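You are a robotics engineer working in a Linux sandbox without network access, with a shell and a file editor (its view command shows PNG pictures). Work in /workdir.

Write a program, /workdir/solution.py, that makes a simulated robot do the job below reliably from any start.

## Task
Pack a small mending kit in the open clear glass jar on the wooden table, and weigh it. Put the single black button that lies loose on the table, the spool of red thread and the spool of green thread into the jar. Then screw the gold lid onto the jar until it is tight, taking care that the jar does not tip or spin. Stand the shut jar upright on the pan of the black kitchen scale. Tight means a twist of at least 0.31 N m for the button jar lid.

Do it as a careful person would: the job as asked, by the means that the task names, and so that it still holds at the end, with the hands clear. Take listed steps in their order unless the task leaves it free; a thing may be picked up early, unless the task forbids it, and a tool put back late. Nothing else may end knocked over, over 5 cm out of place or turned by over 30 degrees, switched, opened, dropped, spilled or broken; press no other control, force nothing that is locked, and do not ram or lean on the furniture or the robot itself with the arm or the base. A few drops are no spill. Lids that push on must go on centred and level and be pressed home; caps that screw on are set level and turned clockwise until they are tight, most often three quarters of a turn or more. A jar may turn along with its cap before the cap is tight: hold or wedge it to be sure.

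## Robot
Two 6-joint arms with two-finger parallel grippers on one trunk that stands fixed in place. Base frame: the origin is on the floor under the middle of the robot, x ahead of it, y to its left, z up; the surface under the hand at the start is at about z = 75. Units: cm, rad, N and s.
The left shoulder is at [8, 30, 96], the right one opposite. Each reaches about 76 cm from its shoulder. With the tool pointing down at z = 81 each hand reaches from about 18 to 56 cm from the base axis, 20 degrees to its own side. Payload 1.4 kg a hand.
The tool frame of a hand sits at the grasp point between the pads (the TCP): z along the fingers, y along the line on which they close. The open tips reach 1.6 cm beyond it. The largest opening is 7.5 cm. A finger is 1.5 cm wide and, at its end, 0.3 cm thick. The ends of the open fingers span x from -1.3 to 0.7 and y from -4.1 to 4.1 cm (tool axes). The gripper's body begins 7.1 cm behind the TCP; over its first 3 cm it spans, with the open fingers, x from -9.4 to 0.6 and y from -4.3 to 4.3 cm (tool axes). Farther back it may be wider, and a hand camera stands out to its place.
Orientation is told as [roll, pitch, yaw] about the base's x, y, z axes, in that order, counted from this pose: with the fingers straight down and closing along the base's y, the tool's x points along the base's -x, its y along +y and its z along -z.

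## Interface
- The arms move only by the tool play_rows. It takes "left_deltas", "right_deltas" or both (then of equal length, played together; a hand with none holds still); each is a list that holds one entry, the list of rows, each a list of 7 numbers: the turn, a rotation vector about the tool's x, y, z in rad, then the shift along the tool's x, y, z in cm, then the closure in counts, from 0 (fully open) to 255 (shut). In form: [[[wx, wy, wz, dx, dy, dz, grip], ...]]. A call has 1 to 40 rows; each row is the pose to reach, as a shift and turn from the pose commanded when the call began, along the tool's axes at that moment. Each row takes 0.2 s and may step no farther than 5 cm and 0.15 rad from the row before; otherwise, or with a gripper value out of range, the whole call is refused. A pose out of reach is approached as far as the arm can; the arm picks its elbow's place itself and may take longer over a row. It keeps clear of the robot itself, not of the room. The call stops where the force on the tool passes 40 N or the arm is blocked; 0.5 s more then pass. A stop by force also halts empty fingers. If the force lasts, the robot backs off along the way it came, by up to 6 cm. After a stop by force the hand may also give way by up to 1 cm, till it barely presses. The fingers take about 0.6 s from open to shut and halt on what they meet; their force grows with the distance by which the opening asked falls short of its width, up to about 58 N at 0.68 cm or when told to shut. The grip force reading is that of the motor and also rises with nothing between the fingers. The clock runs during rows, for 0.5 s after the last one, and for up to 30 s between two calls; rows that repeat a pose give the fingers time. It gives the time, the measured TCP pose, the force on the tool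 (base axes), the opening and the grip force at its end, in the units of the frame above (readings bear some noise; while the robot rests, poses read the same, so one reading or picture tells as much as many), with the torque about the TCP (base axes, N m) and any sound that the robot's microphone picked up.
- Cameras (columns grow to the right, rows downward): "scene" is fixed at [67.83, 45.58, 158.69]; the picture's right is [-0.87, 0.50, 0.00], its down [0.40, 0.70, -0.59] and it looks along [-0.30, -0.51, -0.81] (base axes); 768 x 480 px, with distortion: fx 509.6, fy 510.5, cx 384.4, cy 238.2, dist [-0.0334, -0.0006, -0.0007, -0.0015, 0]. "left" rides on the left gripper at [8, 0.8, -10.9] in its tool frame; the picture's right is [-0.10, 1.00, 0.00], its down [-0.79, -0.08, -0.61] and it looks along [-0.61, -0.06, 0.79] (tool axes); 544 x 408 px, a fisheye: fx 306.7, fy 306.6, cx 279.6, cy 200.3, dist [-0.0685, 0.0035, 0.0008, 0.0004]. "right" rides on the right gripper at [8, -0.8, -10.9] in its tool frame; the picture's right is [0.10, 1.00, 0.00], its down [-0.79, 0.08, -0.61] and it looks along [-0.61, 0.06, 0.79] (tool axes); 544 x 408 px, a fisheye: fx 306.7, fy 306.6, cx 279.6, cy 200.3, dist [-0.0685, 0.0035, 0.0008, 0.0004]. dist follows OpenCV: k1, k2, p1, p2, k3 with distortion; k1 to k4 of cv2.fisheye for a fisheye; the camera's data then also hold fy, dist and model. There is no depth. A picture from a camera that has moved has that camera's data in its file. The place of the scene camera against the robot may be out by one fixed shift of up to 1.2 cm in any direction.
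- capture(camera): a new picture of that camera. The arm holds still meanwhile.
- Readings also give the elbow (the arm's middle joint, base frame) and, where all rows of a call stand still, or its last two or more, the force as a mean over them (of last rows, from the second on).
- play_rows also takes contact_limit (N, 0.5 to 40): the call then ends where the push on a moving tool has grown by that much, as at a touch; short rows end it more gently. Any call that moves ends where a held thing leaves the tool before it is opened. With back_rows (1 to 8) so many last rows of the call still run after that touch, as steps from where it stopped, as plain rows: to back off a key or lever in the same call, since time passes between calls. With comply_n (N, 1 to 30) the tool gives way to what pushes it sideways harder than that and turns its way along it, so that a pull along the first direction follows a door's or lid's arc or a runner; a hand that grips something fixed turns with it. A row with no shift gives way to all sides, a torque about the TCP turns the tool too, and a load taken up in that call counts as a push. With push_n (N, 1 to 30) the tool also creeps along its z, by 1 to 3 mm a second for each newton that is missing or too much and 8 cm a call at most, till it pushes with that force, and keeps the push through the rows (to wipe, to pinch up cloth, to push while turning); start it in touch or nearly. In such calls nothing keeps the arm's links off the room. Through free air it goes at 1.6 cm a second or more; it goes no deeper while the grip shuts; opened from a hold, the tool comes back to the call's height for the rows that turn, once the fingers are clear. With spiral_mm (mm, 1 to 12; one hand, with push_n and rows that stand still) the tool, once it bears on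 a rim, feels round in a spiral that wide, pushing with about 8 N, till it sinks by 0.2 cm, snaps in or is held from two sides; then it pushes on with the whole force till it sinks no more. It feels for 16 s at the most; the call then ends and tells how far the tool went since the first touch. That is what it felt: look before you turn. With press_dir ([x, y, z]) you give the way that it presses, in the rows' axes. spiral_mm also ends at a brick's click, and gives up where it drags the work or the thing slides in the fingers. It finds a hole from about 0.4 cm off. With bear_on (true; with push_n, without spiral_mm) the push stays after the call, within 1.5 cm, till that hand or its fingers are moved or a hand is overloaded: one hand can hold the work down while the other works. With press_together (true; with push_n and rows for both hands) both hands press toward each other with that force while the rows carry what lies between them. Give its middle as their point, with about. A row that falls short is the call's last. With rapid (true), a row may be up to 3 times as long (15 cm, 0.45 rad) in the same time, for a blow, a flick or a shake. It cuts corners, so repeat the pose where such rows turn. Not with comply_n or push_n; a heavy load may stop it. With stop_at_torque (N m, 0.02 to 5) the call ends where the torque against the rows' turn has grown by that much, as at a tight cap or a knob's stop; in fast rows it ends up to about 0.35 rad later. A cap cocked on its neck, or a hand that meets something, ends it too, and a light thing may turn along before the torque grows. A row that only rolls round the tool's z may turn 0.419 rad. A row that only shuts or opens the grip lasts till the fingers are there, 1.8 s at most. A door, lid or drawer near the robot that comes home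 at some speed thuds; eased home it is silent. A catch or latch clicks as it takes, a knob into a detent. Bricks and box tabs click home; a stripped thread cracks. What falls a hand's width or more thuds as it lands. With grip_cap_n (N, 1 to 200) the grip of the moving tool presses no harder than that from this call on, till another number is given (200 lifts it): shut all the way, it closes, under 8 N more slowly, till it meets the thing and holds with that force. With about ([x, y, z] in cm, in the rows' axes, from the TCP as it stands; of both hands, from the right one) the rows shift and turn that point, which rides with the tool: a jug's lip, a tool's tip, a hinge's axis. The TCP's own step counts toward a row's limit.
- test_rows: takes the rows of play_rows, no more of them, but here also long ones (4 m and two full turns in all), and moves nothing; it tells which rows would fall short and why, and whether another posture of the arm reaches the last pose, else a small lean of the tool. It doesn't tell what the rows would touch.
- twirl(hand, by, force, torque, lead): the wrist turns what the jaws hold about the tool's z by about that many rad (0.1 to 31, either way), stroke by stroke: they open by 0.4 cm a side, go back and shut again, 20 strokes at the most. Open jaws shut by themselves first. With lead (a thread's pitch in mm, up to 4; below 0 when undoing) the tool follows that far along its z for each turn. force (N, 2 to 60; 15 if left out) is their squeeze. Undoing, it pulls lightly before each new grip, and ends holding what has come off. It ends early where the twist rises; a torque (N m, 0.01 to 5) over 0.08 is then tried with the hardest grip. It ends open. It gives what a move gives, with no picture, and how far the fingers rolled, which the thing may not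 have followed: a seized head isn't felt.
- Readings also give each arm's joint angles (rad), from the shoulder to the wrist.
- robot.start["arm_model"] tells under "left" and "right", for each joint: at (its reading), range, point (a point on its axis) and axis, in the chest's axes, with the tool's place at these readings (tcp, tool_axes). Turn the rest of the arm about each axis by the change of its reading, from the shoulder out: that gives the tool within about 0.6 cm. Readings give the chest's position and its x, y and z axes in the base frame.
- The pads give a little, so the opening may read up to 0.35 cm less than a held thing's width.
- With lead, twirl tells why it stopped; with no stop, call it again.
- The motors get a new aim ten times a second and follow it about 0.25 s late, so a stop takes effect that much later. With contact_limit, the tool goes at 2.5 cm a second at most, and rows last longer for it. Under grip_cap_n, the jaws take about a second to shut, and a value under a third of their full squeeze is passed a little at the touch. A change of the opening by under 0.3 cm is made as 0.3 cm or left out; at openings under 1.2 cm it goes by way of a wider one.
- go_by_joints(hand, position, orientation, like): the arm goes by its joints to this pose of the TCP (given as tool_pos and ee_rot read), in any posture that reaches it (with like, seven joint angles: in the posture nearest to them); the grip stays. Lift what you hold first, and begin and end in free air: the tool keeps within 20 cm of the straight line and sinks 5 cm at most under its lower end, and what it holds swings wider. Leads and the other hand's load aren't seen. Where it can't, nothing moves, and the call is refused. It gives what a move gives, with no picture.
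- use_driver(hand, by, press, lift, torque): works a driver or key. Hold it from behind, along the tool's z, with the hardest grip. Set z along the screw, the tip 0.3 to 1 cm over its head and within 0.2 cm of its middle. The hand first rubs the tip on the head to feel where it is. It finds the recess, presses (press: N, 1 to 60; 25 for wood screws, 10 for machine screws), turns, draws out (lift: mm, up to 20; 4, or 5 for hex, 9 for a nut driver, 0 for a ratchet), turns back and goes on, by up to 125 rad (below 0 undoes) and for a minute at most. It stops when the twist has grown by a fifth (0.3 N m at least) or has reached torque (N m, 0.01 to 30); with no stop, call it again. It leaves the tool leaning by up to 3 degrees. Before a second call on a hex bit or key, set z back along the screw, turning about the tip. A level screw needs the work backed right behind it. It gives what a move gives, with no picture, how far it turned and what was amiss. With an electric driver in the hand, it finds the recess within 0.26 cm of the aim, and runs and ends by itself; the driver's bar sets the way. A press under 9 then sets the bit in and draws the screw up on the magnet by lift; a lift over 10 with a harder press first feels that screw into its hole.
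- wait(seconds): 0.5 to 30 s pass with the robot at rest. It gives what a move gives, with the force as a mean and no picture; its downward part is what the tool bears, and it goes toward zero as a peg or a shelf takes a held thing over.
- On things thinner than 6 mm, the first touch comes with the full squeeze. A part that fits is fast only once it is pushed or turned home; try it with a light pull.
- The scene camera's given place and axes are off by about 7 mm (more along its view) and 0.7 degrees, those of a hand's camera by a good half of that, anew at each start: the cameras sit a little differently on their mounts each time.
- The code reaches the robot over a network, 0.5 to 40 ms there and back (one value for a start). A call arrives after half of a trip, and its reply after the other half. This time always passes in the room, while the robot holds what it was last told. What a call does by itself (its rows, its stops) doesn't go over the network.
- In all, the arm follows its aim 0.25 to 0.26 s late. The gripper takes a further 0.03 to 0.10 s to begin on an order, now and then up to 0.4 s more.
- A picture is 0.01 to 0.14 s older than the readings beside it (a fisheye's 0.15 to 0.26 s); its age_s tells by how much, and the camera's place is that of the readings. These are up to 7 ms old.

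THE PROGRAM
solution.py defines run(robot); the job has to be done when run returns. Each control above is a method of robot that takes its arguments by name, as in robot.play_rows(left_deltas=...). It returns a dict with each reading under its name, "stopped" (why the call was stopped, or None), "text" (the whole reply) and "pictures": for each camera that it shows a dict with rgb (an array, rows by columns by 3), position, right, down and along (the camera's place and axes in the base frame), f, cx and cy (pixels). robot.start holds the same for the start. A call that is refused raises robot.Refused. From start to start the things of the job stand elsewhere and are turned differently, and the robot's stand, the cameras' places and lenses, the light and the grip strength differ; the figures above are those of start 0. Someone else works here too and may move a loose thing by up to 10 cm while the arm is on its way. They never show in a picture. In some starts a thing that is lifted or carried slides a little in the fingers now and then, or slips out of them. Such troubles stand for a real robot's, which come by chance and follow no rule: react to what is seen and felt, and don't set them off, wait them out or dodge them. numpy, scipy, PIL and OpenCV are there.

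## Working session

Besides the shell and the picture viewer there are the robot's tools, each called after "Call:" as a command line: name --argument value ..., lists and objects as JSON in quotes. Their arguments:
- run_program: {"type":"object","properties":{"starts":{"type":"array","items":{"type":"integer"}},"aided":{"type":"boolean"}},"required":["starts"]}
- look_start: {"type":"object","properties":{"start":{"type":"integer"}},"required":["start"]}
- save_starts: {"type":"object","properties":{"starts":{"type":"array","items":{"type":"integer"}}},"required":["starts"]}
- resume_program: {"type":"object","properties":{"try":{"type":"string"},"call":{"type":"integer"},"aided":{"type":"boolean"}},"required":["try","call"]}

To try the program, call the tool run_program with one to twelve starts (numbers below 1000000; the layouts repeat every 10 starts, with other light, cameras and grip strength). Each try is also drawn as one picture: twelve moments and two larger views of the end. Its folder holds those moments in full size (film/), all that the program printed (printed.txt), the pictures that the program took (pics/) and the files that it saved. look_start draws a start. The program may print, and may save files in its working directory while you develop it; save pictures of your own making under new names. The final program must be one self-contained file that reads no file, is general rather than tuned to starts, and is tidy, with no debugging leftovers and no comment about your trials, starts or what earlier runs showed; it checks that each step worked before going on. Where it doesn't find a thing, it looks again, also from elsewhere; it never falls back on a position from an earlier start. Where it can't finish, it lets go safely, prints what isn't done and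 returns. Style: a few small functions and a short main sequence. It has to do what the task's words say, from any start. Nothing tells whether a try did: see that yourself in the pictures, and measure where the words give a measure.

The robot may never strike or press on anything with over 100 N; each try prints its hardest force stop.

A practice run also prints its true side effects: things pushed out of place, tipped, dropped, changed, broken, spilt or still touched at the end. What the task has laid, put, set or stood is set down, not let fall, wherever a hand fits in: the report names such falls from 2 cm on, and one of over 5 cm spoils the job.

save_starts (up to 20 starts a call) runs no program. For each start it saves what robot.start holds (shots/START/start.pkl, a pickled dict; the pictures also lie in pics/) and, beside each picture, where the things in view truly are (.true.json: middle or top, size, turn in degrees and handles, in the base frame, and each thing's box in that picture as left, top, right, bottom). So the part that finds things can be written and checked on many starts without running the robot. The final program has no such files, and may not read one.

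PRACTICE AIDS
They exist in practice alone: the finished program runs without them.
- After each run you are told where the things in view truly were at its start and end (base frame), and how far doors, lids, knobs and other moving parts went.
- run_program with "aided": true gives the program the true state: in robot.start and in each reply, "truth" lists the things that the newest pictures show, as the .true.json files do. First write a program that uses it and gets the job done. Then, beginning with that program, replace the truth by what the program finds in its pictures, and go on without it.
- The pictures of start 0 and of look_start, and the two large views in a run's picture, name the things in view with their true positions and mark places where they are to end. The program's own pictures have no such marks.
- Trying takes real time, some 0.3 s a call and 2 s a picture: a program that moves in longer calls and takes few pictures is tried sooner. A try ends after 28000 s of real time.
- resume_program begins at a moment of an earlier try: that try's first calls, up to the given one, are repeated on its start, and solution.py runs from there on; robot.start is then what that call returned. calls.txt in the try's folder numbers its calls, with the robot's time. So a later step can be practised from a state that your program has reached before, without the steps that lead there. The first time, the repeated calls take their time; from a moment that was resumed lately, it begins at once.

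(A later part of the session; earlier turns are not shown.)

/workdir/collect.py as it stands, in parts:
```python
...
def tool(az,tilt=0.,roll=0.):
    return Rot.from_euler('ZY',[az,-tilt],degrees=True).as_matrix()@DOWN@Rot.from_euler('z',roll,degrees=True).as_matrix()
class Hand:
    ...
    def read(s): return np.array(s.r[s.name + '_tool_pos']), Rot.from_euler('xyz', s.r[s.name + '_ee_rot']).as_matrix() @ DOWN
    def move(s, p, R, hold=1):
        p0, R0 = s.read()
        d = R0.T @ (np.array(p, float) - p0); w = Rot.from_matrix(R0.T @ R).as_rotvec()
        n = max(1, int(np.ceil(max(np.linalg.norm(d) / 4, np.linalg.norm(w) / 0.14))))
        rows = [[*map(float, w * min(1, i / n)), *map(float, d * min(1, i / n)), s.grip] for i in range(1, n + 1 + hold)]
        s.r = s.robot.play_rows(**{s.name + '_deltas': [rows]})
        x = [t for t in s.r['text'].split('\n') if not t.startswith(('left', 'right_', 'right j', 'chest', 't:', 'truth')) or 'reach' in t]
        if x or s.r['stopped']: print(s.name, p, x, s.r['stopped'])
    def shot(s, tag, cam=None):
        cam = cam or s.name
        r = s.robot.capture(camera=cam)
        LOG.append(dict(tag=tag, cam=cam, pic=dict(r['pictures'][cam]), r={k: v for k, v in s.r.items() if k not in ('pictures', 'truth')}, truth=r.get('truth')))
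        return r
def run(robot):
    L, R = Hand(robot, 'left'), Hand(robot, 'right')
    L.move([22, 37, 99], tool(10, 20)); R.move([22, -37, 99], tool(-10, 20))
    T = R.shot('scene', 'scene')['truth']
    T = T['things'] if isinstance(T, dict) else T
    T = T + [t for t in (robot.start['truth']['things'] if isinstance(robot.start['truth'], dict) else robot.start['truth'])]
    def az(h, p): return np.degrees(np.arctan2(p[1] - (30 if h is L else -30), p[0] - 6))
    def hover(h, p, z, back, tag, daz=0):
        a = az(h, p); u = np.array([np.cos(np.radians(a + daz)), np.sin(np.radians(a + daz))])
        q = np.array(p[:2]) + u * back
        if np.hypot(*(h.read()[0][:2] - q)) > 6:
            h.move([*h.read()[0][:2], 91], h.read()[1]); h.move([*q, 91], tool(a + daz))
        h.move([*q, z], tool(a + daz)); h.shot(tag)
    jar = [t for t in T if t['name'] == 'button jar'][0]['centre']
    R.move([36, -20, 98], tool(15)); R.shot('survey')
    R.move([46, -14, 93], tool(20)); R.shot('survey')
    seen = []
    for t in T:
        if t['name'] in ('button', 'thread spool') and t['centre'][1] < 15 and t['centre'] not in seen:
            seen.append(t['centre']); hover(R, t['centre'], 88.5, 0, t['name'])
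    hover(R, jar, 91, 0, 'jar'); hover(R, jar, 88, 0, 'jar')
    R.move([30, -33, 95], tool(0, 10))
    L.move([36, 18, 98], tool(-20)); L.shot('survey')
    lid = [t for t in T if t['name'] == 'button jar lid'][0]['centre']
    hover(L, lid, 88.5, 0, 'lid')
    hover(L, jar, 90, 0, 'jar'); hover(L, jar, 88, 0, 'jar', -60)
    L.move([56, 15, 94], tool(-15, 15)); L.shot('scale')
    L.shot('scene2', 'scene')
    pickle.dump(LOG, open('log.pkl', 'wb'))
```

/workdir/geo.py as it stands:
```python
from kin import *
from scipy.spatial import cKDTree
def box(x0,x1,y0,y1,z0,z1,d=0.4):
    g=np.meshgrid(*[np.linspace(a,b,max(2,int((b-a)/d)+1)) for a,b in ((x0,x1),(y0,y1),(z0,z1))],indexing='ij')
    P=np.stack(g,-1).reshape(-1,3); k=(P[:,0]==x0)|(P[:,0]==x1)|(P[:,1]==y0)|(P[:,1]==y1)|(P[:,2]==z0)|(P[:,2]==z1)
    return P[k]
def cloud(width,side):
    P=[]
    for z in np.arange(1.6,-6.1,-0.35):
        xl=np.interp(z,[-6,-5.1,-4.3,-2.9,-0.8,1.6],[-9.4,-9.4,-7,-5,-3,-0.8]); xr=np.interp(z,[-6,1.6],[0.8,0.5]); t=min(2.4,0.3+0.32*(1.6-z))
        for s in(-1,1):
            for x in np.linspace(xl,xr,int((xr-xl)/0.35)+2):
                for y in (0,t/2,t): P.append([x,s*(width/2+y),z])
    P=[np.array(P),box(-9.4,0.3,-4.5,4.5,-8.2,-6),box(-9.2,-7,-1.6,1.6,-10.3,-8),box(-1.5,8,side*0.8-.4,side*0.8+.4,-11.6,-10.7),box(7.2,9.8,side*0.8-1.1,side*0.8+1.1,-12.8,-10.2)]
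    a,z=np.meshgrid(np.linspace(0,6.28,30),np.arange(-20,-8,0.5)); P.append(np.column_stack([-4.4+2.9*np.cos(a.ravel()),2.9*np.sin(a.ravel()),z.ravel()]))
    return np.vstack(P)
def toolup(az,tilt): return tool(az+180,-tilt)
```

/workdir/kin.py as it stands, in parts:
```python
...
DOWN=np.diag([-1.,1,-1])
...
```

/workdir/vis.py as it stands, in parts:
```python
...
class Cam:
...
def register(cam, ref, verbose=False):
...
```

View /workdir/v/a.png

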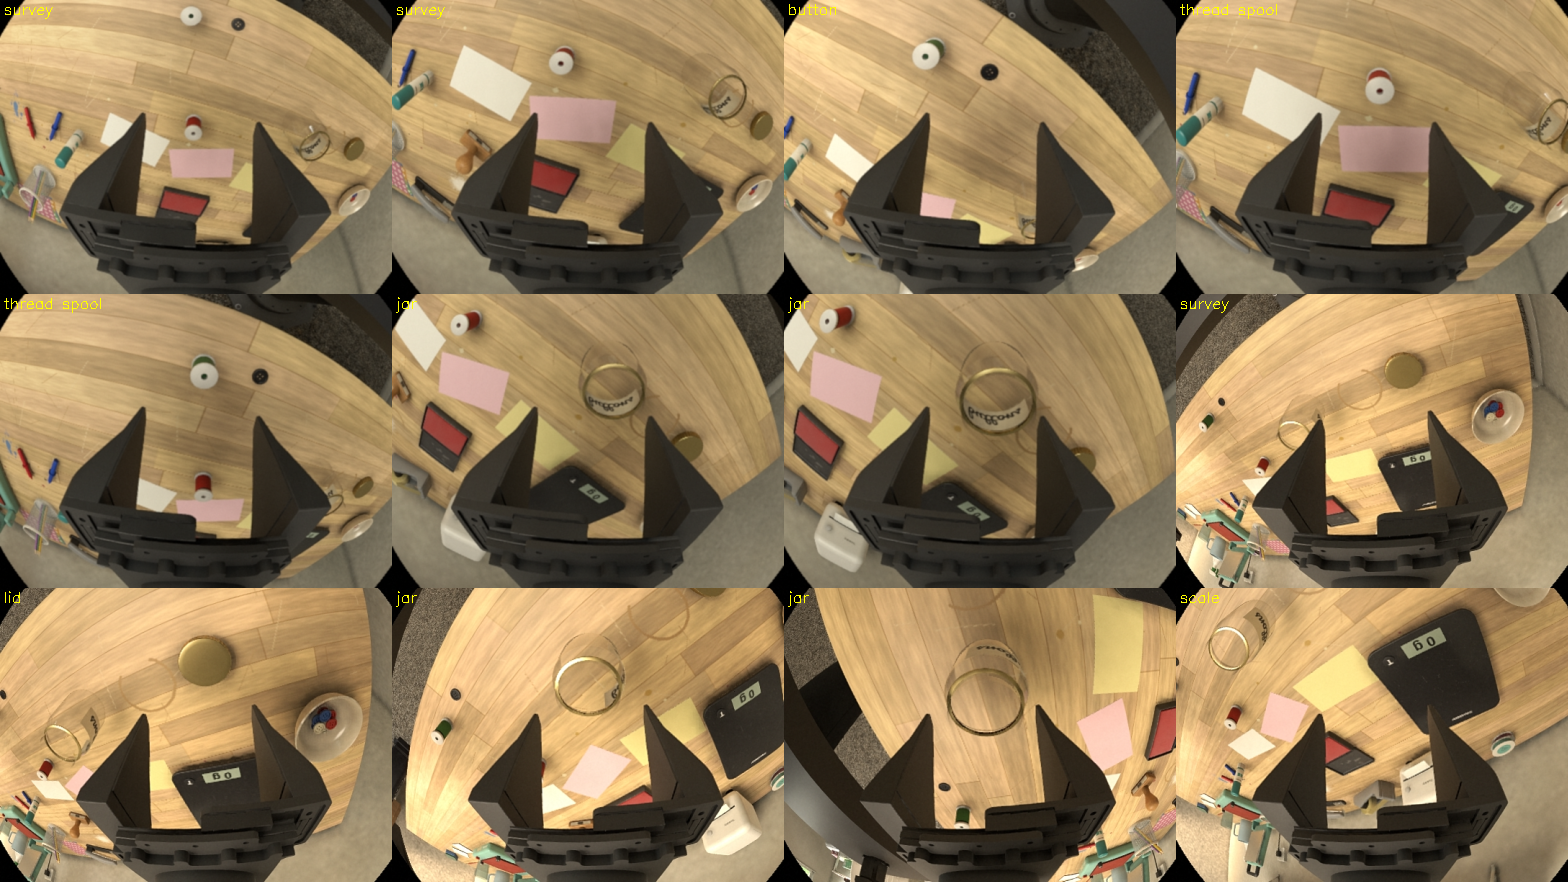

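View /workdir/v/b.png

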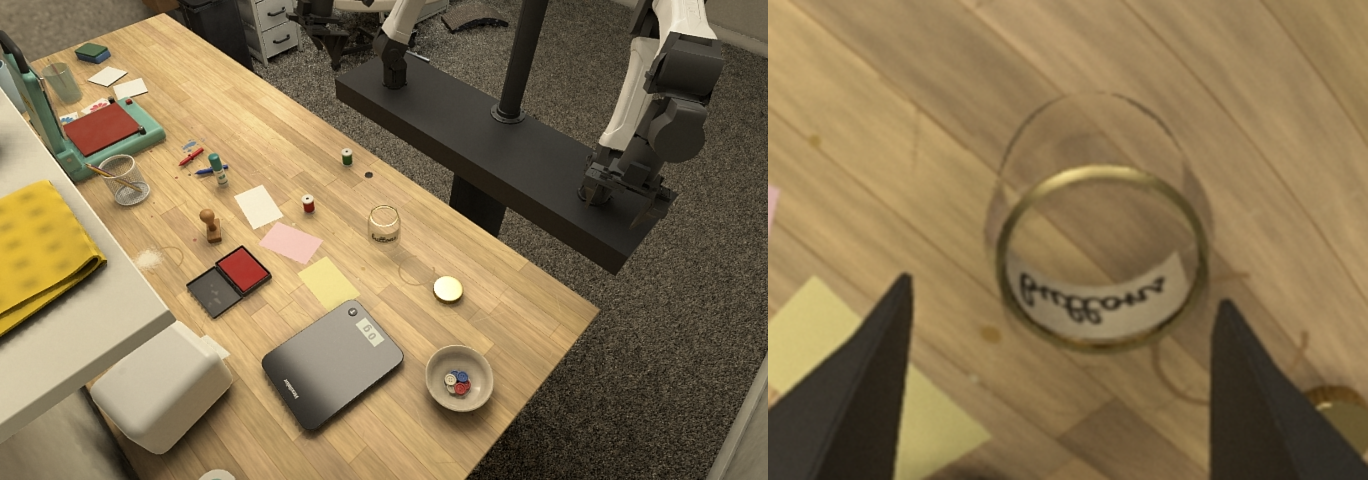

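```bash
cd /workdir; python3 - <<'E'
s=open('collect.py').read()
s=s.replace("def hover(h, p, z, back, tag, daz=0):","def hover(h, p, z, back, tag, daz=0, tilt=0):")
s=s.replace("h.move([*q, 91], tool(a + daz))","h.move([*q, 91], tool(a + daz, tilt))").replace("h.move([*q, z], tool(a + daz)); h.shot(tag)","h.move([*q, z], tool(a + daz, tilt)); h.shot(tag)")
s=s.replace("hover(R, t['centre'], 88.5, 0, t['name'])","hover(R, t['centre'], 88.5, 0, t['name'], 0, 20 if len(seen) % 2 else 8)")
s=s.replace("hover(R, jar, 91, 0, 'jar'); hover(R, jar, 88, 0, 'jar')","hover(R, jar, 91, 0, 'jar', 0, 20)")
s=s.replace("hover(L, lid, 88.5, 0, 'lid')","hover(L, lid, 88.5, 0, 'lid', 0, 15)")
s=s.replace("hover(L, jar, 90, 0, 'jar'); hover(L, jar, 88, 0, 'jar', -60)","hover(L, jar, 90, 0, 'jar', 0, 30); hover(L, jar, 89, 0, 'jar', 0, 50)")
s=s.replace("L.move([56, 15, 94], tool(-15, 15)); L.shot('scale')","L.move([54, 15, 94], tool(-15, 20)); L.shot('scale')")
s=s.replace("print(s.name, p, x, s.r['stopped'])","print(s.name, 'short', s.r['stopped'])")
open('collect.py','w').write(s)
E
cat vis.py collect.py > solution.py
```

```text
(no output)
```

Call:
run_program --starts '[0,2,3,4,5,7,11,16,18,19]' --aided true

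```text
start 0: the program ran to its end; ended at 36 s after 39 calls; force stops 0; side effects: none; picture: runs/005_start0/film.png
truly, at the start (base frame, cm): button middle [29.3, -6.5, 75.2], turned 44.0 degrees; button jar middle [43.1, 1.0, 79.9], turned -104.0 degrees; thread spool middle [47.7, -27.2, 77.1], turned 169.0 degrees; thread spool middle [38.0, -19.4, 77.1], turned -147.0 degrees; kitchen scale pan top [69.8, 4.8, 76.8], turned -96.0 degrees; button middle [53.7, 24.0, 76.6], turned 116.0 degrees; button middle [54.3, 25.1, 76.2], turned 5.0 degrees; button middle [53.7, 24.0, 75.9], turned 180.0 degrees; button dish middle [55.0, 24.0, 77.1], turned -180.0 degrees; button middle [54.3, 22.9, 76.2], turned -69.0 degrees; button middle [55.7, 25.1, 76.6], turned 79.0 degrees; button middle [55.7, 22.9, 76.6], turned 42.0 degrees; button middle [56.3, 24.0, 76.2], turned -32.0 degrees; blank card middle [55.0, -38.0, 75.0], turned -102.0 degrees; blank card middle [56.2, -23.5, 75.0], turned -71.0 degrees; button jar lid middle [41.0, 10.0, 75.7], turned -180.0 degrees
truly, at the end (base frame, cm): button middle [29.3, -6.5, 75.2], turned 44.0 degrees; button jar middle [37.9, -1.3, 79.9], turned -99.0 degrees; thread spool middle [47.7, -27.2, 77.1], turned 169.0 degrees; thread spool middle [38.0, -19.4, 77.1], turned -147.0 degrees; kitchen scale pan top [69.8, 4.8, 76.8], turned -96.0 degrees; button middle [55.7, 22.9, 76.6], turned 42.0 degrees; button middle [54.3, 22.9, 76.2], turned -69.0 degrees; button dish middle [55.0, 24.0, 77.1], turned -180.0 degrees; button middle [53.7, 24.0, 76.6], turned 116.0 degrees; button middle [56.3, 24.0, 76.2], turned -32.0 degrees; button middle [55.7, 25.1, 76.6], turned 79.0 degrees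; button middle [53.7, 24.0, 75.9], turned 180.0 degrees; button middle [54.3, 25.1, 76.2], turned 5.0 degrees; button jar lid middle [41.0, 10.0, 75.7], turned -180.0 degrees; kitchen scale tare button middle [58.9, 0.4, 76.9], slid to -0.0 (shut 0.0, open 0.2); kitchen scale middle [68.0, 5.0, 75.9], turned -96.0 degrees
truly, parts that move: kitchen scale tare button slides from 0 (shut) to 2 (open) mm: -0 at the start, -0 to -0 on the way, -0 at the end; label printer power button slides from 0 (shut) to 2 (open) mm: -0 at the start, -0 to -0 on the way, -0 at the end

start 2: the program ran to its end; ended at 36 s after 39 calls; force stops 0; side effects: none; picture: runs/005_start2/film.png
truly, at the start (base frame, cm): button middle [22.4, -21.6, 75.2], turned 33.0 degrees; button jar middle [41.3, -12.4, 79.9], turned 83.0 degrees; thread spool middle [27.6, -9.9, 77.1], turned -178.0 degrees; thread spool middle [30.9, -25.8, 77.1], turned -11.0 degrees; kitchen scale pan top [64.8, 4.8, 76.8], turned -96.0 degrees; button middle [48.7, 24.0, 76.6], turned 116.0 degrees; button middle [49.3, 25.1, 76.2], turned 5.0 degrees; button middle [48.7, 24.0, 75.9], turned 180.0 degrees; button dish middle [50.0, 24.0, 77.1], turned -180.0 degrees; button middle [50.7, 25.1, 76.6], turned 79.0 degrees; button middle [49.3, 22.9, 76.2], turned -69.0 degrees; button middle [50.7, 25.1, 75.9], turned -106.0 degrees; button middle [50.7, 22.9, 76.6], turned 42.0 degrees; button middle [51.3, 24.0, 76.2], turned -32.0 degrees; blank card middle [50.0, -38.0, 75.0], turned -102.0 degrees; blank card middle [51.2, -23.5, 75.0], turned -71.0 degrees
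truly, at the end (base frame, cm): button middle [22.4, -21.6, 75.2], turned 33.0 degrees; button jar middle [41.3, -12.4, 79.9], turned 83.0 degrees; thread spool middle [27.6, -9.9, 77.1], turned -178.0 degrees; thread spool middle [30.9, -25.8, 77.1], turned -11.0 degrees; kitchen scale pan top [64.8, 4.8, 76.8], turned -96.0 degrees; button middle [50.7, 22.9, 76.6], turned 42.0 degrees; button dish middle [50.0, 24.0, 77.1], turned -180.0 degrees; button middle [49.3, 22.9, 76.2], turned -69.0 degrees; button middle [50.7, 22.9, 75.9], turned -143.0 degrees; button middle [51.3, 24.0, 76.2], turned -32.0 degrees; button middle [48.7, 24.0, 76.6], turned 116.0 degrees; button middle [50.7, 25.1, 76.6], turned 79.0 degrees; button middle [48.7, 24.0, 75.9], turned 180.0 degrees; button middle [49.3, 25.1, 76.2], turned 5.0 degrees; button middle [50.7, 25.1, 75.9], turned -106.0 degrees; kitchen scale tare button middle [53.9, 0.4, 76.9], slid to -0.0 (shut 0.0, open 0.2)
truly, parts that move: kitchen scale tare button slides from 0 (shut) to 2 (open) mm: -0 at the start, -0 to -0 on the way, -0 at the end; label printer power button slides from 0 (shut) to 2 (open) mm: -0 at the start, -0 to -0 on the way, -0 at the end
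right short None
right short None

start 3: the program ran to its end; ended at 36 s after 37 calls; force stops 0; side effects: none; picture: runs/005_start3/film.png
truly, at the start (base frame, cm): button middle [19.1, -1.9, 75.2], turned -65.0 degrees; button jar middle [37.2, 3.3, 79.9], turned -161.0 degrees; thread spool middle [35.5, -12.1, 77.1], turned -161.0 degrees; thread spool middle [35.0, -27.3, 77.1], turned -86.0 degrees; kitchen scale pan top [64.8, 14.8, 76.8], turned -96.0 degrees; button middle [48.7, 34.0, 76.6], turned 116.0 degrees; button middle [49.3, 32.9, 76.2], turned -69.0 degrees; button jar lid middle [36.0, 20.0, 75.7], turned -180.0 degrees; button middle [48.7, 34.0, 75.9], turned 180.0 degrees; button dish middle [50.0, 34.0, 77.1], turned -180.0 degrees; blank card middle [50.0, -28.0, 75.0], turned -102.0 degrees; button middle [49.3, 35.1, 76.2], turned 5.0 degrees; button middle [50.7, 32.9, 76.6], turned 42.0 degrees; button middle [50.7, 35.1, 76.6], turned 79.0 degrees; glue stick middle [52.0, -40.0, 79.8], turned -180.0 degrees; button middle [51.3, 34.0, 76.2], turned -32.0 degrees
truly, at the end (base frame, cm): button middle [19.1, -1.9, 75.2], turned -65.0 degrees; button jar middle [37.2, 3.3, 79.9], turned -161.0 degrees; thread spool middle [35.5, -12.1, 77.1], turned -161.0 degrees; thread spool middle [35.0, -27.3, 77.1], turned -86.0 degrees; kitchen scale pan top [64.8, 14.8, 76.8], turned -96.0 degrees; kitchen scale tare button middle [53.9, 10.4, 76.9], slid to -0.0 (shut 0.0, open 0.2); kitchen scale middle [63.0, 15.0, 75.9], turned -96.0 degrees; blank card middle [52.4, 1.0, 75.0], turned -96.0 degrees; button middle [50.7, 32.9, 76.6], turned 42.0 degrees; button jar lid middle [36.0, 20.0, 75.7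], turned -180.0 degrees; button middle [49.3, 32.9, 76.2], turned -69.0 degrees; button middle [50.7, 32.9, 75.9], turned -143.0 degrees; button dish middle [50.0, 34.0, 77.1], turned -180.0 degrees; button middle [51.3, 34.0, 76.2], turned -32.0 degrees; glue stick middle [52.0, -40.0, 79.8], turned -180.0 degrees; button middle [48.7, 34.0, 76.6], turned 116.0 degrees
truly, parts that move: kitchen scale tare button slides from 0 (shut) to 2 (open) mm: -0 at the start, -0 to -0 on the way, -0 at the end; label printer power button slides from 0 (shut) to 2 (open) mm: -0 at the start, -0 to -0 on the way, -0 at the end

start 4: the program ran to its end; ended at 36 s after 39 calls; force stops 0; side effects: none; picture: runs/005_start4/film.png
truly, at the start (base frame, cm): button middle [37.1, -3.4, 75.2], turned -117.0 degrees; button jar middle [40.3, -10.2, 79.9], turned 172.0 degrees; thread spool middle [37.5, -20.5, 77.1], turned 94.0 degrees; thread spool middle [47.5, -20.5, 77.1], turned -18.0 degrees; kitchen scale pan top [69.8, 9.8, 76.8], turned -96.0 degrees; button middle [53.7, 29.0, 76.6], turned 116.0 degrees; button middle [53.7, 29.0, 75.9], turned 180.0 degrees; button middle [54.3, 30.1, 76.2], turned 5.0 degrees; button middle [54.3, 27.9, 76.2], turned -69.0 degrees; button dish middle [55.0, 29.0, 77.1], turned -180.0 degrees; button jar lid middle [41.0, 15.0, 75.7], turned -180.0 degrees; button middle [55.7, 30.1, 76.6], turned 79.0 degrees; button middle [55.7, 27.9, 76.6], turned 42.0 degrees; blank card middle [55.0, -33.0, 75.0], turned -102.0 degrees; button middle [56.3, 29.0, 76.2], turned -32.0 degrees; blank card middle [56.2, -18.5, 75.0], turned -71.0 degrees
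truly, at the end (base frame, cm): button middle [37.1, -3.4, 75.2], turned -117.0 degrees; button jar middle [40.3, -10.2, 79.9], turned 172.0 degrees; thread spool middle [37.5, -20.5, 77.1], turned 94.0 degrees; thread spool middle [47.5, -20.5, 77.1], turned -18.0 degrees; kitchen scale pan top [69.8, 9.8, 76.8], turned -96.0 degrees; kitchen scale tare button middle [58.9, 5.4, 76.9], slid to -0.0 (shut 0.0, open 0.2); button middle [55.7, 27.9, 76.6], turned 42.0 degrees; button middle [54.3, 27.9, 76.2], turned -69.0 degrees; button jar lid middle [41.0, 15.0, 75.7], turned -180.0 degrees; button dish middle [55.0, 29.0, 77.1], turned -180.0 degrees; button middle [55.7, 27.9, 75.9], turned -143.0 degrees; button middle [53.7, 29.0, 76.6], turned 116.0 degrees; button middle [56.3, 29.0, 76.2], turned -32.0 degrees; button middle [53.7, 29.0, 75.9], turned 180.0 degrees; button middle [55.7, 30.1, 76.6], turned 79.0 degrees; button middle [54.3, 30.1, 76.2], turned 5.0 degrees
truly, parts that move: kitchen scale tare button slides from 0 (shut) to 2 (open) mm: -0 at the start, -0 to -0 on the way, -0 at the end; label printer power button slides from 0 (shut) to 2 (open) mm: -0 at the start, -0 to -0 on the way, -0 at the end

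start 5: the program ran to its end; ended at 37 s after 39 calls; force stops 0; side effects: none; picture: runs/005_start5/film.png
truly, at the start (base frame, cm): button middle [33.3, -20.7, 75.2], turned 94.0 degrees; button jar middle [35.5, -8.7, 79.9], turned 22.0 degrees; thread spool middle [49.5, -30.0, 77.1], turned -13.0 degrees; thread spool middle [31.6, -28.4, 77.1], turned -12.0 degrees; kitchen scale pan top [74.8, 4.8, 76.8], turned -96.0 degrees; button middle [58.7, 24.0, 76.6], turned 116.0 degrees; button middle [59.3, 25.1, 76.2], turned 5.0 degrees; button jar lid middle [46.0, 10.0, 75.7], turned -180.0 degrees; button dish middle [60.0, 24.0, 77.1], turned -180.0 degrees; button middle [59.3, 22.9, 76.2], turned -69.0 degrees; button middle [60.7, 25.1, 76.6], turned 79.0 degrees; blank card middle [60.0, -38.0, 75.0], turned -102.0 degrees; button middle [60.7, 25.1, 75.9], turned -106.0 degrees; button middle [60.7, 22.9, 76.6], turned 42.0 degrees; blank card middle [61.2, -23.5, 75.0], turned -71.0 degrees; button middle [61.3, 24.0, 76.2], turned -32.0 degrees
truly, at the end (base frame, cm): button middle [33.3, -20.7, 75.2], turned 94.0 degrees; button jar middle [35.5, -8.7, 79.9], turned 22.0 degrees; thread spool middle [49.5, -30.0, 77.1], turned -13.0 degrees; thread spool middle [31.6, -28.4, 77.1], turned -12.0 degrees; kitchen scale pan top [74.8, 4.8, 76.8], turned -96.0 degrees; button jar lid middle [46.0, 10.0, 75.7], turned -180.0 degrees; button middle [58.7, 24.0, 76.6], turned 116.0 degrees; button middle [59.3, 22.9, 76.2], turned -69.0 degrees; button middle [60.7, 22.9, 76.6], turned 42.0 degrees; button dish middle [60.0, 24.0, 77.1], turned -180.0 degrees; button middle [58.7, 24.0, 75.9], turned 180.0 degrees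; button middle [59.3, 25.1, 76.2], turned 5.0 degrees; button middle [60.7, 25.1, 76.6], turned 79.0 degrees; button middle [61.3, 24.0, 76.2], turned -32.0 degrees; button middle [60.7, 25.1, 75.9], turned -106.0 degrees; kitchen scale tare button middle [63.9, 0.4, 76.9], slid to -0.0 (shut 0.0, open 0.2)
truly, parts that move: kitchen scale tare button slides from 0 (shut) to 2 (open) mm: -0 at the start, -0 to -0 on the way, -0 at the end; label printer power button slides from 0 (shut) to 2 (open) mm: -0 at the start, -0 to -0 on the way, -0 at the end

start 7: the program ran to its end; ended at 36 s after 39 calls; force stops 0; side effects: none; picture: runs/005_start7/film.png
truly, at the start (base frame, cm): button middle [37.6, -11.6, 75.2], turned 77.0 degrees; button jar middle [37.8, -3.5, 79.9], turned -36.0 degrees; thread spool middle [47.6, -23.9, 77.1], turned 75.0 degrees; thread spool middle [40.9, -33.7, 77.1], turned 75.0 degrees; kitchen scale pan top [74.8, 4.8, 76.8], turned -96.0 degrees; button middle [58.7, 24.0, 76.6], turned 116.0 degrees; button middle [59.3, 25.1, 76.2], turned 5.0 degrees; button dish middle [60.0, 24.0, 77.1], turned -180.0 degrees; button middle [59.3, 22.9, 76.2], turned -69.0 degrees; button jar lid middle [46.0, 10.0, 75.7], turned -180.0 degrees; button middle [60.7, 25.1, 76.6], turned 79.0 degrees; button middle [60.7, 22.9, 76.6], turned 42.0 degrees; blank card middle [60.0, -38.0, 75.0], turned -102.0 degrees; button middle [61.3, 24.0, 76.2], turned -32.0 degrees; blank card middle [61.2, -23.5, 75.0], turned -71.0 degrees; glue stick middle [62.0, -50.0, 79.8], turned -180.0 degrees
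truly, at the end (base frame, cm): button middle [37.6, -11.6, 75.2], turned 77.0 degrees; button jar middle [37.8, -3.5, 79.9], turned -36.0 degrees; thread spool middle [47.6, -23.9, 77.1], turned 75.0 degrees; thread spool middle [40.9, -33.7, 77.1], turned 75.0 degrees; kitchen scale pan top [74.8, 4.8, 76.8], turned -96.0 degrees; button jar lid middle [46.0, 10.0, 75.7], turned -180.0 degrees; button middle [58.7, 24.0, 76.6], turned 116.0 degrees; button middle [59.3, 22.9, 76.2], turned -69.0 degrees; button middle [60.7, 22.9, 76.6], turned 42.0 degrees; button dish middle [60.0, 24.0, 77.1], turned -180.0 degrees; button middle [58.7, 24.0, 75.9], turned 180.0 degrees; button middle [59.3, 25.1, 76.2], turned 5.0 degrees; button middle [60.7, 25.1, 76.6], turned 79.0 degrees; button middle [61.3, 24.0, 76.2], turned -32.0 degrees; kitchen scale tare button middle [63.9, 0.4, 76.9], slid to -0.0 (shut 0.0, open 0.2); kitchen scale middle [73.0, 5.0, 75.9], turned -96.0 degrees
truly, parts that move: kitchen scale tare button slides from 0 (shut) to 2 (open) mm: -0 at the start, -0 to -0 on the way, -0 at the end; label printer power button slides from 0 (shut) to 2 (open) mm: -0 at the start, -0 to -0 on the way, -0 at the end

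start 11: the program ran to its end; ended at 35 s after 37 calls; force stops 0; side effects: none; picture: runs/005_start11/film.png
truly, at the start (base frame, cm): button middle [28.6, -16.9, 75.2], turned 157.0 degrees; button jar middle [40.7, 0.9, 79.9], turned 133.0 degrees; thread spool middle [47.1, -18.0, 77.1], turned 128.0 degrees; thread spool middle [29.6, -23.9, 77.1], turned 110.0 degrees; kitchen scale pan top [69.8, 14.8, 76.8], turned -96.0 degrees; button jar lid middle [41.0, 20.0, 75.7], turned -180.0 degrees; button middle [53.7, 34.0, 76.6], turned 116.0 degrees; button middle [53.7, 34.0, 75.9], turned 180.0 degrees; button middle [54.3, 32.9, 76.2], turned -69.0 degrees; button dish middle [55.0, 34.0, 77.1], turned -180.0 degrees; button middle [54.3, 35.1, 76.2], turned 5.0 degrees; button middle [55.7, 32.9, 76.6], turned 42.0 degrees; blank card middle [55.0, -28.0, 75.0], turned -102.0 degrees; button middle [55.7, 35.1, 76.6], turned 79.0 degrees; button middle [56.3, 34.0, 76.2], turned -32.0 degrees; glue stick middle [57.0, -40.0, 79.8], turned -180.0 degrees
truly, at the end (base frame, cm): button middle [28.6, -16.9, 75.2], turned 157.0 degrees; button jar middle [40.7, 0.9, 79.9], turned 133.0 degrees; thread spool middle [47.1, -18.0, 77.1], turned 128.0 degrees; thread spool middle [29.6, -23.9, 77.1], turned 110.0 degrees; kitchen scale pan top [69.8, 14.8, 76.8], turned -96.0 degrees; kitchen scale tare button middle [58.9, 10.4, 76.9], slid to -0.0 (shut 0.0, open 0.2); button jar lid middle [41.0, 20.0, 75.7], turned -180.0 degrees; kitchen scale middle [68.0, 15.0, 75.9], turned -96.0 degrees; blank card middle [57.4, 1.0, 75.0], turned -96.0 degrees; button middle [55.7, 32.9, 76.6], turned 42.0 degrees; button middle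 [54.3, 32.9, 76.2], turned -69.0 degrees; button middle [55.7, 32.9, 75.9], turned -143.0 degrees; button dish middle [55.0, 34.0, 77.1], turned -180.0 degrees; button middle [53.7, 34.0, 76.6], turned 116.0 degrees; button middle [56.3, 34.0, 76.2], turned -32.0 degrees; button middle [53.7, 34.0, 75.9], turned 180.0 degrees
truly, parts that move: kitchen scale tare button slides from 0 (shut) to 2 (open) mm: -0 at the start, -0 to -0 on the way, -0 at the end

start 16: the program ran to its end; ended at 35 s after 37 calls; force stops 0; side effects: none; picture: runs/005_start16/film.png
truly, at the start (base frame, cm): button middle [31.7, -18.6, 75.2], turned -17.0 degrees; button jar middle [37.0, 4.4, 79.9], turned 114.0 degrees; thread spool middle [33.1, -7.2, 77.1], turned 119.0 degrees; thread spool middle [43.6, -24.5, 77.1], turned -92.0 degrees; kitchen scale pan top [69.8, 14.8, 76.8], turned -96.0 degrees; button jar lid middle [41.0, 20.0, 75.7], turned -180.0 degrees; button middle [53.7, 34.0, 76.6], turned 116.0 degrees; button middle [53.7, 34.0, 75.9], turned 180.0 degrees; button middle [54.3, 32.9, 76.2], turned -69.0 degrees; button dish middle [55.0, 34.0, 77.1], turned -180.0 degrees; button middle [54.3, 35.1, 76.2], turned 5.0 degrees; button middle [55.7, 32.9, 76.6], turned 42.0 degrees; blank card middle [55.0, -28.0, 75.0], turned -102.0 degrees; button middle [55.7, 35.1, 76.6], turned 79.0 degrees; button middle [56.3, 34.0, 76.2], turned -32.0 degrees; glue stick middle [57.0, -40.0, 79.8], turned -180.0 degrees
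truly, at the end (base frame, cm): button middle [31.7, -18.6, 75.2], turned -17.0 degrees; button jar middle [37.0, 4.4, 79.9], turned 114.0 degrees; thread spool middle [33.1, -7.2, 77.1], turned 119.0 degrees; thread spool middle [43.6, -24.5, 77.1], turned -92.0 degrees; kitchen scale pan top [69.8, 14.8, 76.8], turned -96.0 degrees; kitchen scale tare button middle [58.9, 10.4, 76.9], slid to -0.0 (shut 0.0, open 0.2); button jar lid middle [41.0, 20.0, 75.7], turned -180.0 degrees; kitchen scale middle [68.0, 15.0, 75.9], turned -96.0 degrees; blank card middle [57.4, 1.0, 75.0], turned -96.0 degrees; button middle [55.7, 32.9, 76.6], turned 42.0 degrees; button middle [54.3, 32.9, 76.2], turned -69.0 degrees; button middle [55.7, 32.9, 75.9], turned -143.0 degrees; button dish middle [55.0, 34.0, 77.1], turned -180.0 degrees; button middle [53.7, 34.0, 76.6], turned 116.0 degrees; button middle [56.3, 34.0, 76.2], turned -32.0 degrees; button middle [53.7, 34.0, 75.9], turned 180.0 degrees
truly, parts that move: kitchen scale tare button slides from 0 (shut) to 2 (open) mm: -0 at the start, -0 to -0 on the way, -0 at the end

start 18: the program ran to its end; ended at 36 s after 37 calls; force stops 0; side effects: none; picture: runs/005_start18/film.png
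truly, at the start (base frame, cm): button middle [22.0, 7.5, 75.2], turned 132.0 degrees; button jar middle [35.1, 6.7, 79.9], turned -80.0 degrees; thread spool middle [31.7, -23.3, 77.1], turned -35.0 degrees; thread spool middle [22.4, -17.2, 77.1], turned -28.0 degrees; kitchen scale pan top [64.8, 14.8, 76.8], turned -96.0 degrees; button middle [48.7, 34.0, 76.6], turned 116.0 degrees; button middle [49.3, 32.9, 76.2], turned -69.0 degrees; button jar lid middle [36.0, 20.0, 75.7], turned -180.0 degrees; button middle [48.7, 34.0, 75.9], turned 180.0 degrees; button dish middle [50.0, 34.0, 77.1], turned -180.0 degrees; button middle [50.7, 32.9, 76.6], turned 42.0 degrees; button middle [49.3, 35.1, 76.2], turned 5.0 degrees; blank card middle [50.0, -28.0, 75.0], turned -102.0 degrees; button middle [50.7, 35.1, 76.6], turned 79.0 degrees; button middle [51.3, 34.0, 76.2], turned -32.0 degrees; glue stick middle [52.0, -40.0, 79.8], turned -180.0 degrees
truly, at the end (base frame, cm): button middle [22.0, 7.5, 75.2], turned 132.0 degrees; button jar middle [35.1, 6.7, 79.9], turned -80.0 degrees; thread spool middle [31.7, -23.3, 77.1], turned -35.0 degrees; thread spool middle [22.4, -17.2, 77.1], turned -28.0 degrees; kitchen scale pan top [64.8, 14.8, 76.8], turned -96.0 degrees; kitchen scale tare button middle [53.9, 10.4, 76.9], slid to -0.0 (shut 0.0, open 0.2); kitchen scale middle [63.0, 15.0, 75.9], turned -96.0 degrees; blank card middle [52.4, 1.0, 75.0], turned -96.0 degrees; button middle [50.7, 32.9, 76.6], turned 42.0 degrees; button jar lid middle [36.0, 20.0, 75.7], turned -180.0 degrees; button middle [49.3, 32.9, 76.2], turned -69.0 degrees; glue stick middle [52.0, -40.0, 79.8], turned -180.0 degrees; button middle [50.7, 32.9, 75.9],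 turned -143.0 degrees; button dish middle [50.0, 34.0, 77.1], turned -180.0 degrees; button middle [51.3, 34.0, 76.2], turned -32.0 degrees; button middle [48.7, 34.0, 76.6], turned 116.0 degrees
truly, parts that move: kitchen scale tare button slides from 0 (shut) to 2 (open) mm: -0 at the start, -0 to -0 on the way, -0 at the end; label printer power button slides from 0 (shut) to 2 (open) mm: -0 at the start, -0 to -0 on the way, -0 at the end

start 19: the program ran to its end; ended at 38 s after 39 calls; force stops 0; side effects: none; picture: runs/005_start19/film.png
truly, at the start (base frame, cm): button middle [28.3, 1.9, 75.2], turned -17.0 degrees; button jar middle [47.1, -2.9, 79.9], turned 115.0 degrees; thread spool middle [35.5, -20.1, 77.1], turned 89.0 degrees; thread spool middle [23.1, -26.9, 77.1], turned 86.0 degrees; kitchen scale pan top [69.8, 9.8, 76.8], turned -96.0 degrees; button middle [53.7, 29.0, 76.6], turned 116.0 degrees; button middle [53.7, 29.0, 75.9], turned 180.0 degrees; button middle [54.3, 30.1, 76.2], turned 5.0 degrees; button middle [54.3, 27.9, 76.2], turned -69.0 degrees; button dish middle [55.0, 29.0, 77.1], turned -180.0 degrees; button jar lid middle [41.0, 15.0, 75.7], turned -180.0 degrees; button middle [55.7, 30.1, 76.6], turned 79.0 degrees; button middle [55.7, 27.9, 76.6], turned 42.0 degrees; blank card middle [55.0, -33.0, 75.0], turned -102.0 degrees; button middle [56.3, 29.0, 76.2], turned -32.0 degrees; blank card middle [56.2, -18.5, 75.0], turned -71.0 degrees
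truly, at the end (base frame, cm): button middle [28.3, 1.9, 75.2], turned -17.0 degrees; button jar middle [47.1, -2.9, 79.9], turned 115.0 degrees; thread spool middle [35.5, -20.1, 77.1], turned 89.0 degrees; thread spool middle [23.1, -26.9, 77.1], turned 86.0 degrees; kitchen scale pan top [69.8, 9.8, 76.8], turned -96.0 degrees; kitchen scale tare button middle [58.9, 5.4, 76.9], slid to -0.0 (shut 0.0, open 0.2); button middle [55.7, 27.9, 76.6], turned 42.0 degrees; button middle [54.3, 27.9, 76.2], turned -69.0 degrees; button jar lid middle [41.0, 15.0, 75.7], turned -180.0 degrees; button dish middle [55.0, 29.0, 77.1], turned -180.0 degrees; button middle [55.7, 27.9, 75.9], turned -143.0 degrees; button middle [53.7, 29.0, 76.6], turned 116.0 degrees; button middle [56.3, 29.0, 76.2], turned -32.0 degrees; button middle [53.7, 29.0, 75.9], turned 180.0 degrees; button middle [55.7, 30.1, 76.6], turned 79.0 degrees; button middle [54.3, 30.1, 76.2], turned 5.0 degrees
truly, parts that move: kitchen scale tare button slides from 0 (shut) to 2 (open) mm: -0 at the start, -0 to -0 on the way, -0 at the end; label printer power button slides from 0 (shut) to 2 (open) mm: -0 at the start, -0 to -0 on the way, -0 at the end
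right short None
right short None
```

```bash
cd /workdir
cat > data.py <<'E'
from vis import *
import glob,re
from kin import *
np.set_printoptions(suppress=True,linewidth=200,precision=2)
def readpose(r,h): return np.array(r[h+'_tool_pos']),Rot.from_euler('xyz',r[h+'_ee_rot']).as_matrix()@DOWN
def load():
    D={}
    for f in sorted(glob.glob('runs/00[45]_start*/log.pkl')):
        D[int(re.search(r'start(\d+)',f).group(1))]=pickle.load(open(f,'rb'))
    return D
E
cat > t4.py <<'E'
from data import *
D=load()
for s,L in D.items():
    ref=Cam(L[0]['pic']); out=[]
    for l in L[1:-1]:
        c=Cam(l['pic']); p0,R0=c.p.copy(),c.R.copy(); sc=register(c,ref)
        tp,tR=readpose(l['r'],l['cam']); dR=c.R@R0.T; tt=c.p+dR@(tp-p0)
        out.append(f"{l['cam'][0]}{l['tag'][:3]} {sc[0]:.2f} {np.linalg.norm(tt-tp):.1f} {np.degrees(Rot.from_matrix(dR).magnitude()):.1f}")
    print(s,' | '.join(out))
E
python3 t4.py
```

```text
1 rsur 0.88 0.4 2.9 | rsur 0.84 0.6 3.8 | rbut 0.90 0.5 3.1 | rthr 0.85 0.3 3.2 | rthr 0.90 0.4 3.0 | rjar 0.88 1.0 3.5 | rjar 0.87 1.1 3.6 | lsur 0.86 0.6 0.7 | llid 0.85 0.6 0.7 | ljar 0.84 0.8 0.6 | ljar 0.87 1.0 0.7 | lsca 0.83 0.5 0.7
0 rsur 0.87 2.9 2.5 | rsur 0.83 3.1 3.5 | rbut 0.80 3.5 3.4 | rthr 0.85 2.6 2.8 | rthr 0.84 3.2 3.0 | rjar 0.84 3.5 3.4 | lsur 0.85 1.4 1.9 | llid 0.77 1.2 1.6 | ljar 0.83 1.0 1.6 | ljar 0.21 4.0 3.3 | lsca 0.80 1.3 1.4
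11 rsur 0.92 1.4 2.3 | rsur 0.91 1.7 2.7 | rbut 0.92 1.8 2.5 | rthr 0.90 1.2 2.1 | rthr 0.93 1.4 2.2 | rjar 0.91 2.4 2.9 | lsur 0.90 2.0 1.4 | llid 0.83 1.8 1.2 | ljar 0.91 1.5 0.6 | ljar nan 5.7 0.0 | lsca 0.86 1.5 1.4
16 rsur 0.81 2.0 3.1 | rsur 0.77 1.8 2.9 | rbut 0.80 2.2 3.1 | rthr 0.79 2.3 3.3 | rthr 0.85 1.6 3.1 | rjar 0.83 2.1 3.4 | lsur 0.78 1.5 4.3 | llid 0.77 1.6 4.0 | ljar 0.80 1.2 4.0 | ljar nan 5.7 0.0 | lsca 0.83 1.4 4.2
18 rsur 0.88 1.2 3.7 | rsur 0.86 1.0 3.7 | rbut 0.79 0.8 3.2 | rthr 0.90 1.1 3.5 | rthr 0.84 1.1 3.3 | rjar 0.83 0.9 3.5 | lsur 0.79 1.6 4.2 | llid 0.76 1.7 4.0 | ljar 0.79 1.9 4.0 | ljar nan 4.8 0.1 | lsca 0.85 1.6 3.6
19 rsur 0.87 3.9 1.7 | rsur 0.83 3.7 2.4 | rbut 0.85 4.0 2.9 | rthr 0.88 3.9 2.1 | rthr 0.88 4.1 1.9 | rjar 0.84 3.7 2.6 | lsur 0.89 2.7 1.2 | llid 0.79 2.6 1.3 | ljar 0.86 2.8 1.5 | ljar 0.14 3.5 4.0 | lsca 0.76 2.6 1.3
2 rsur 0.80 0.7 0.8 | rsur 0.84 0.6 0.9 | rbut 0.81 0.6 0.7 | rthr 0.80 0.7 0.9 | rthr 0.79 0.7 0.5 | rjar 0.84 0.6 0.8 | lsur 0.87 1.3 4.1 | llid 0.84 0.9 3.9 | ljar 0.82 0.6 3.6 | ljar 0.01 6.0 2.7 | lsca 0.88 1.2 3.6
3 rsur 0.76 1.2 2.5 | rsur 0.77 1.3 2.3 | rbut 0.74 1.4 2.4 | rthr 0.78 1.2 2.4 | rthr 0.81 1.0 2.3 | rjar 0.82 1.5 2.6 | lsur 0.75 0.5 4.6 | llid 0.73 0.8 4.3 | ljar 0.80 0.9 4.2 | ljar nan 2.2 0.0 | lsca 0.88 1.3 5.1
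4 rsur 0.84 1.2 5.0 | rsur 0.87 1.1 5.0 | rbut 0.87 1.3 5.6 | rthr 0.82 1.2 5.3 | rthr 0.84 1.3 5.2 | rjar 0.87 1.4 5.2 | lsur 0.90 0.7 4.5 | llid 0.83 0.7 4.2 | ljar 0.84 1.0 3.6 | ljar 0.19 5.3 4.3 | lsca 0.82 0.6 3.9
5 rsur 0.84 1.3 4.7 | rsur 0.89 0.5 5.2 | rbut 0.84 1.7 5.1 | rthr 0.89 2.0 5.0 | rthr 0.85 2.2 4.9 | rjar 0.87 1.6 5.5 | lsur 0.89 1.3 6.0 | llid 0.82 0.9 5.7 | ljar 0.88 0.9 6.1 | ljar 0.05 10.4 6.7 | lsca 0.87 0.8 5.9
7 rsur 0.91 1.0 2.7 | rsur 0.91 0.8 2.7 | rbut 0.88 0.9 2.7 | rthr 0.92 0.8 3.1 | rthr 0.93 1.0 2.8 | rjar 0.90 1.1 3.0 | lsur 0.88 1.6 2.3 | llid 0.80 1.5 2.1 | ljar 0.89 1.7 1.5 | ljar nan 5.7 0.0 | lsca 0.86 1.4 2.4/workdir/vis.py:72: RuntimeWarning: invalid value encountered in scalar divide
  score = (a * b)[k].sum() / np.sqrt((a * a)[k].sum() * (b * b)[k].sum())
```

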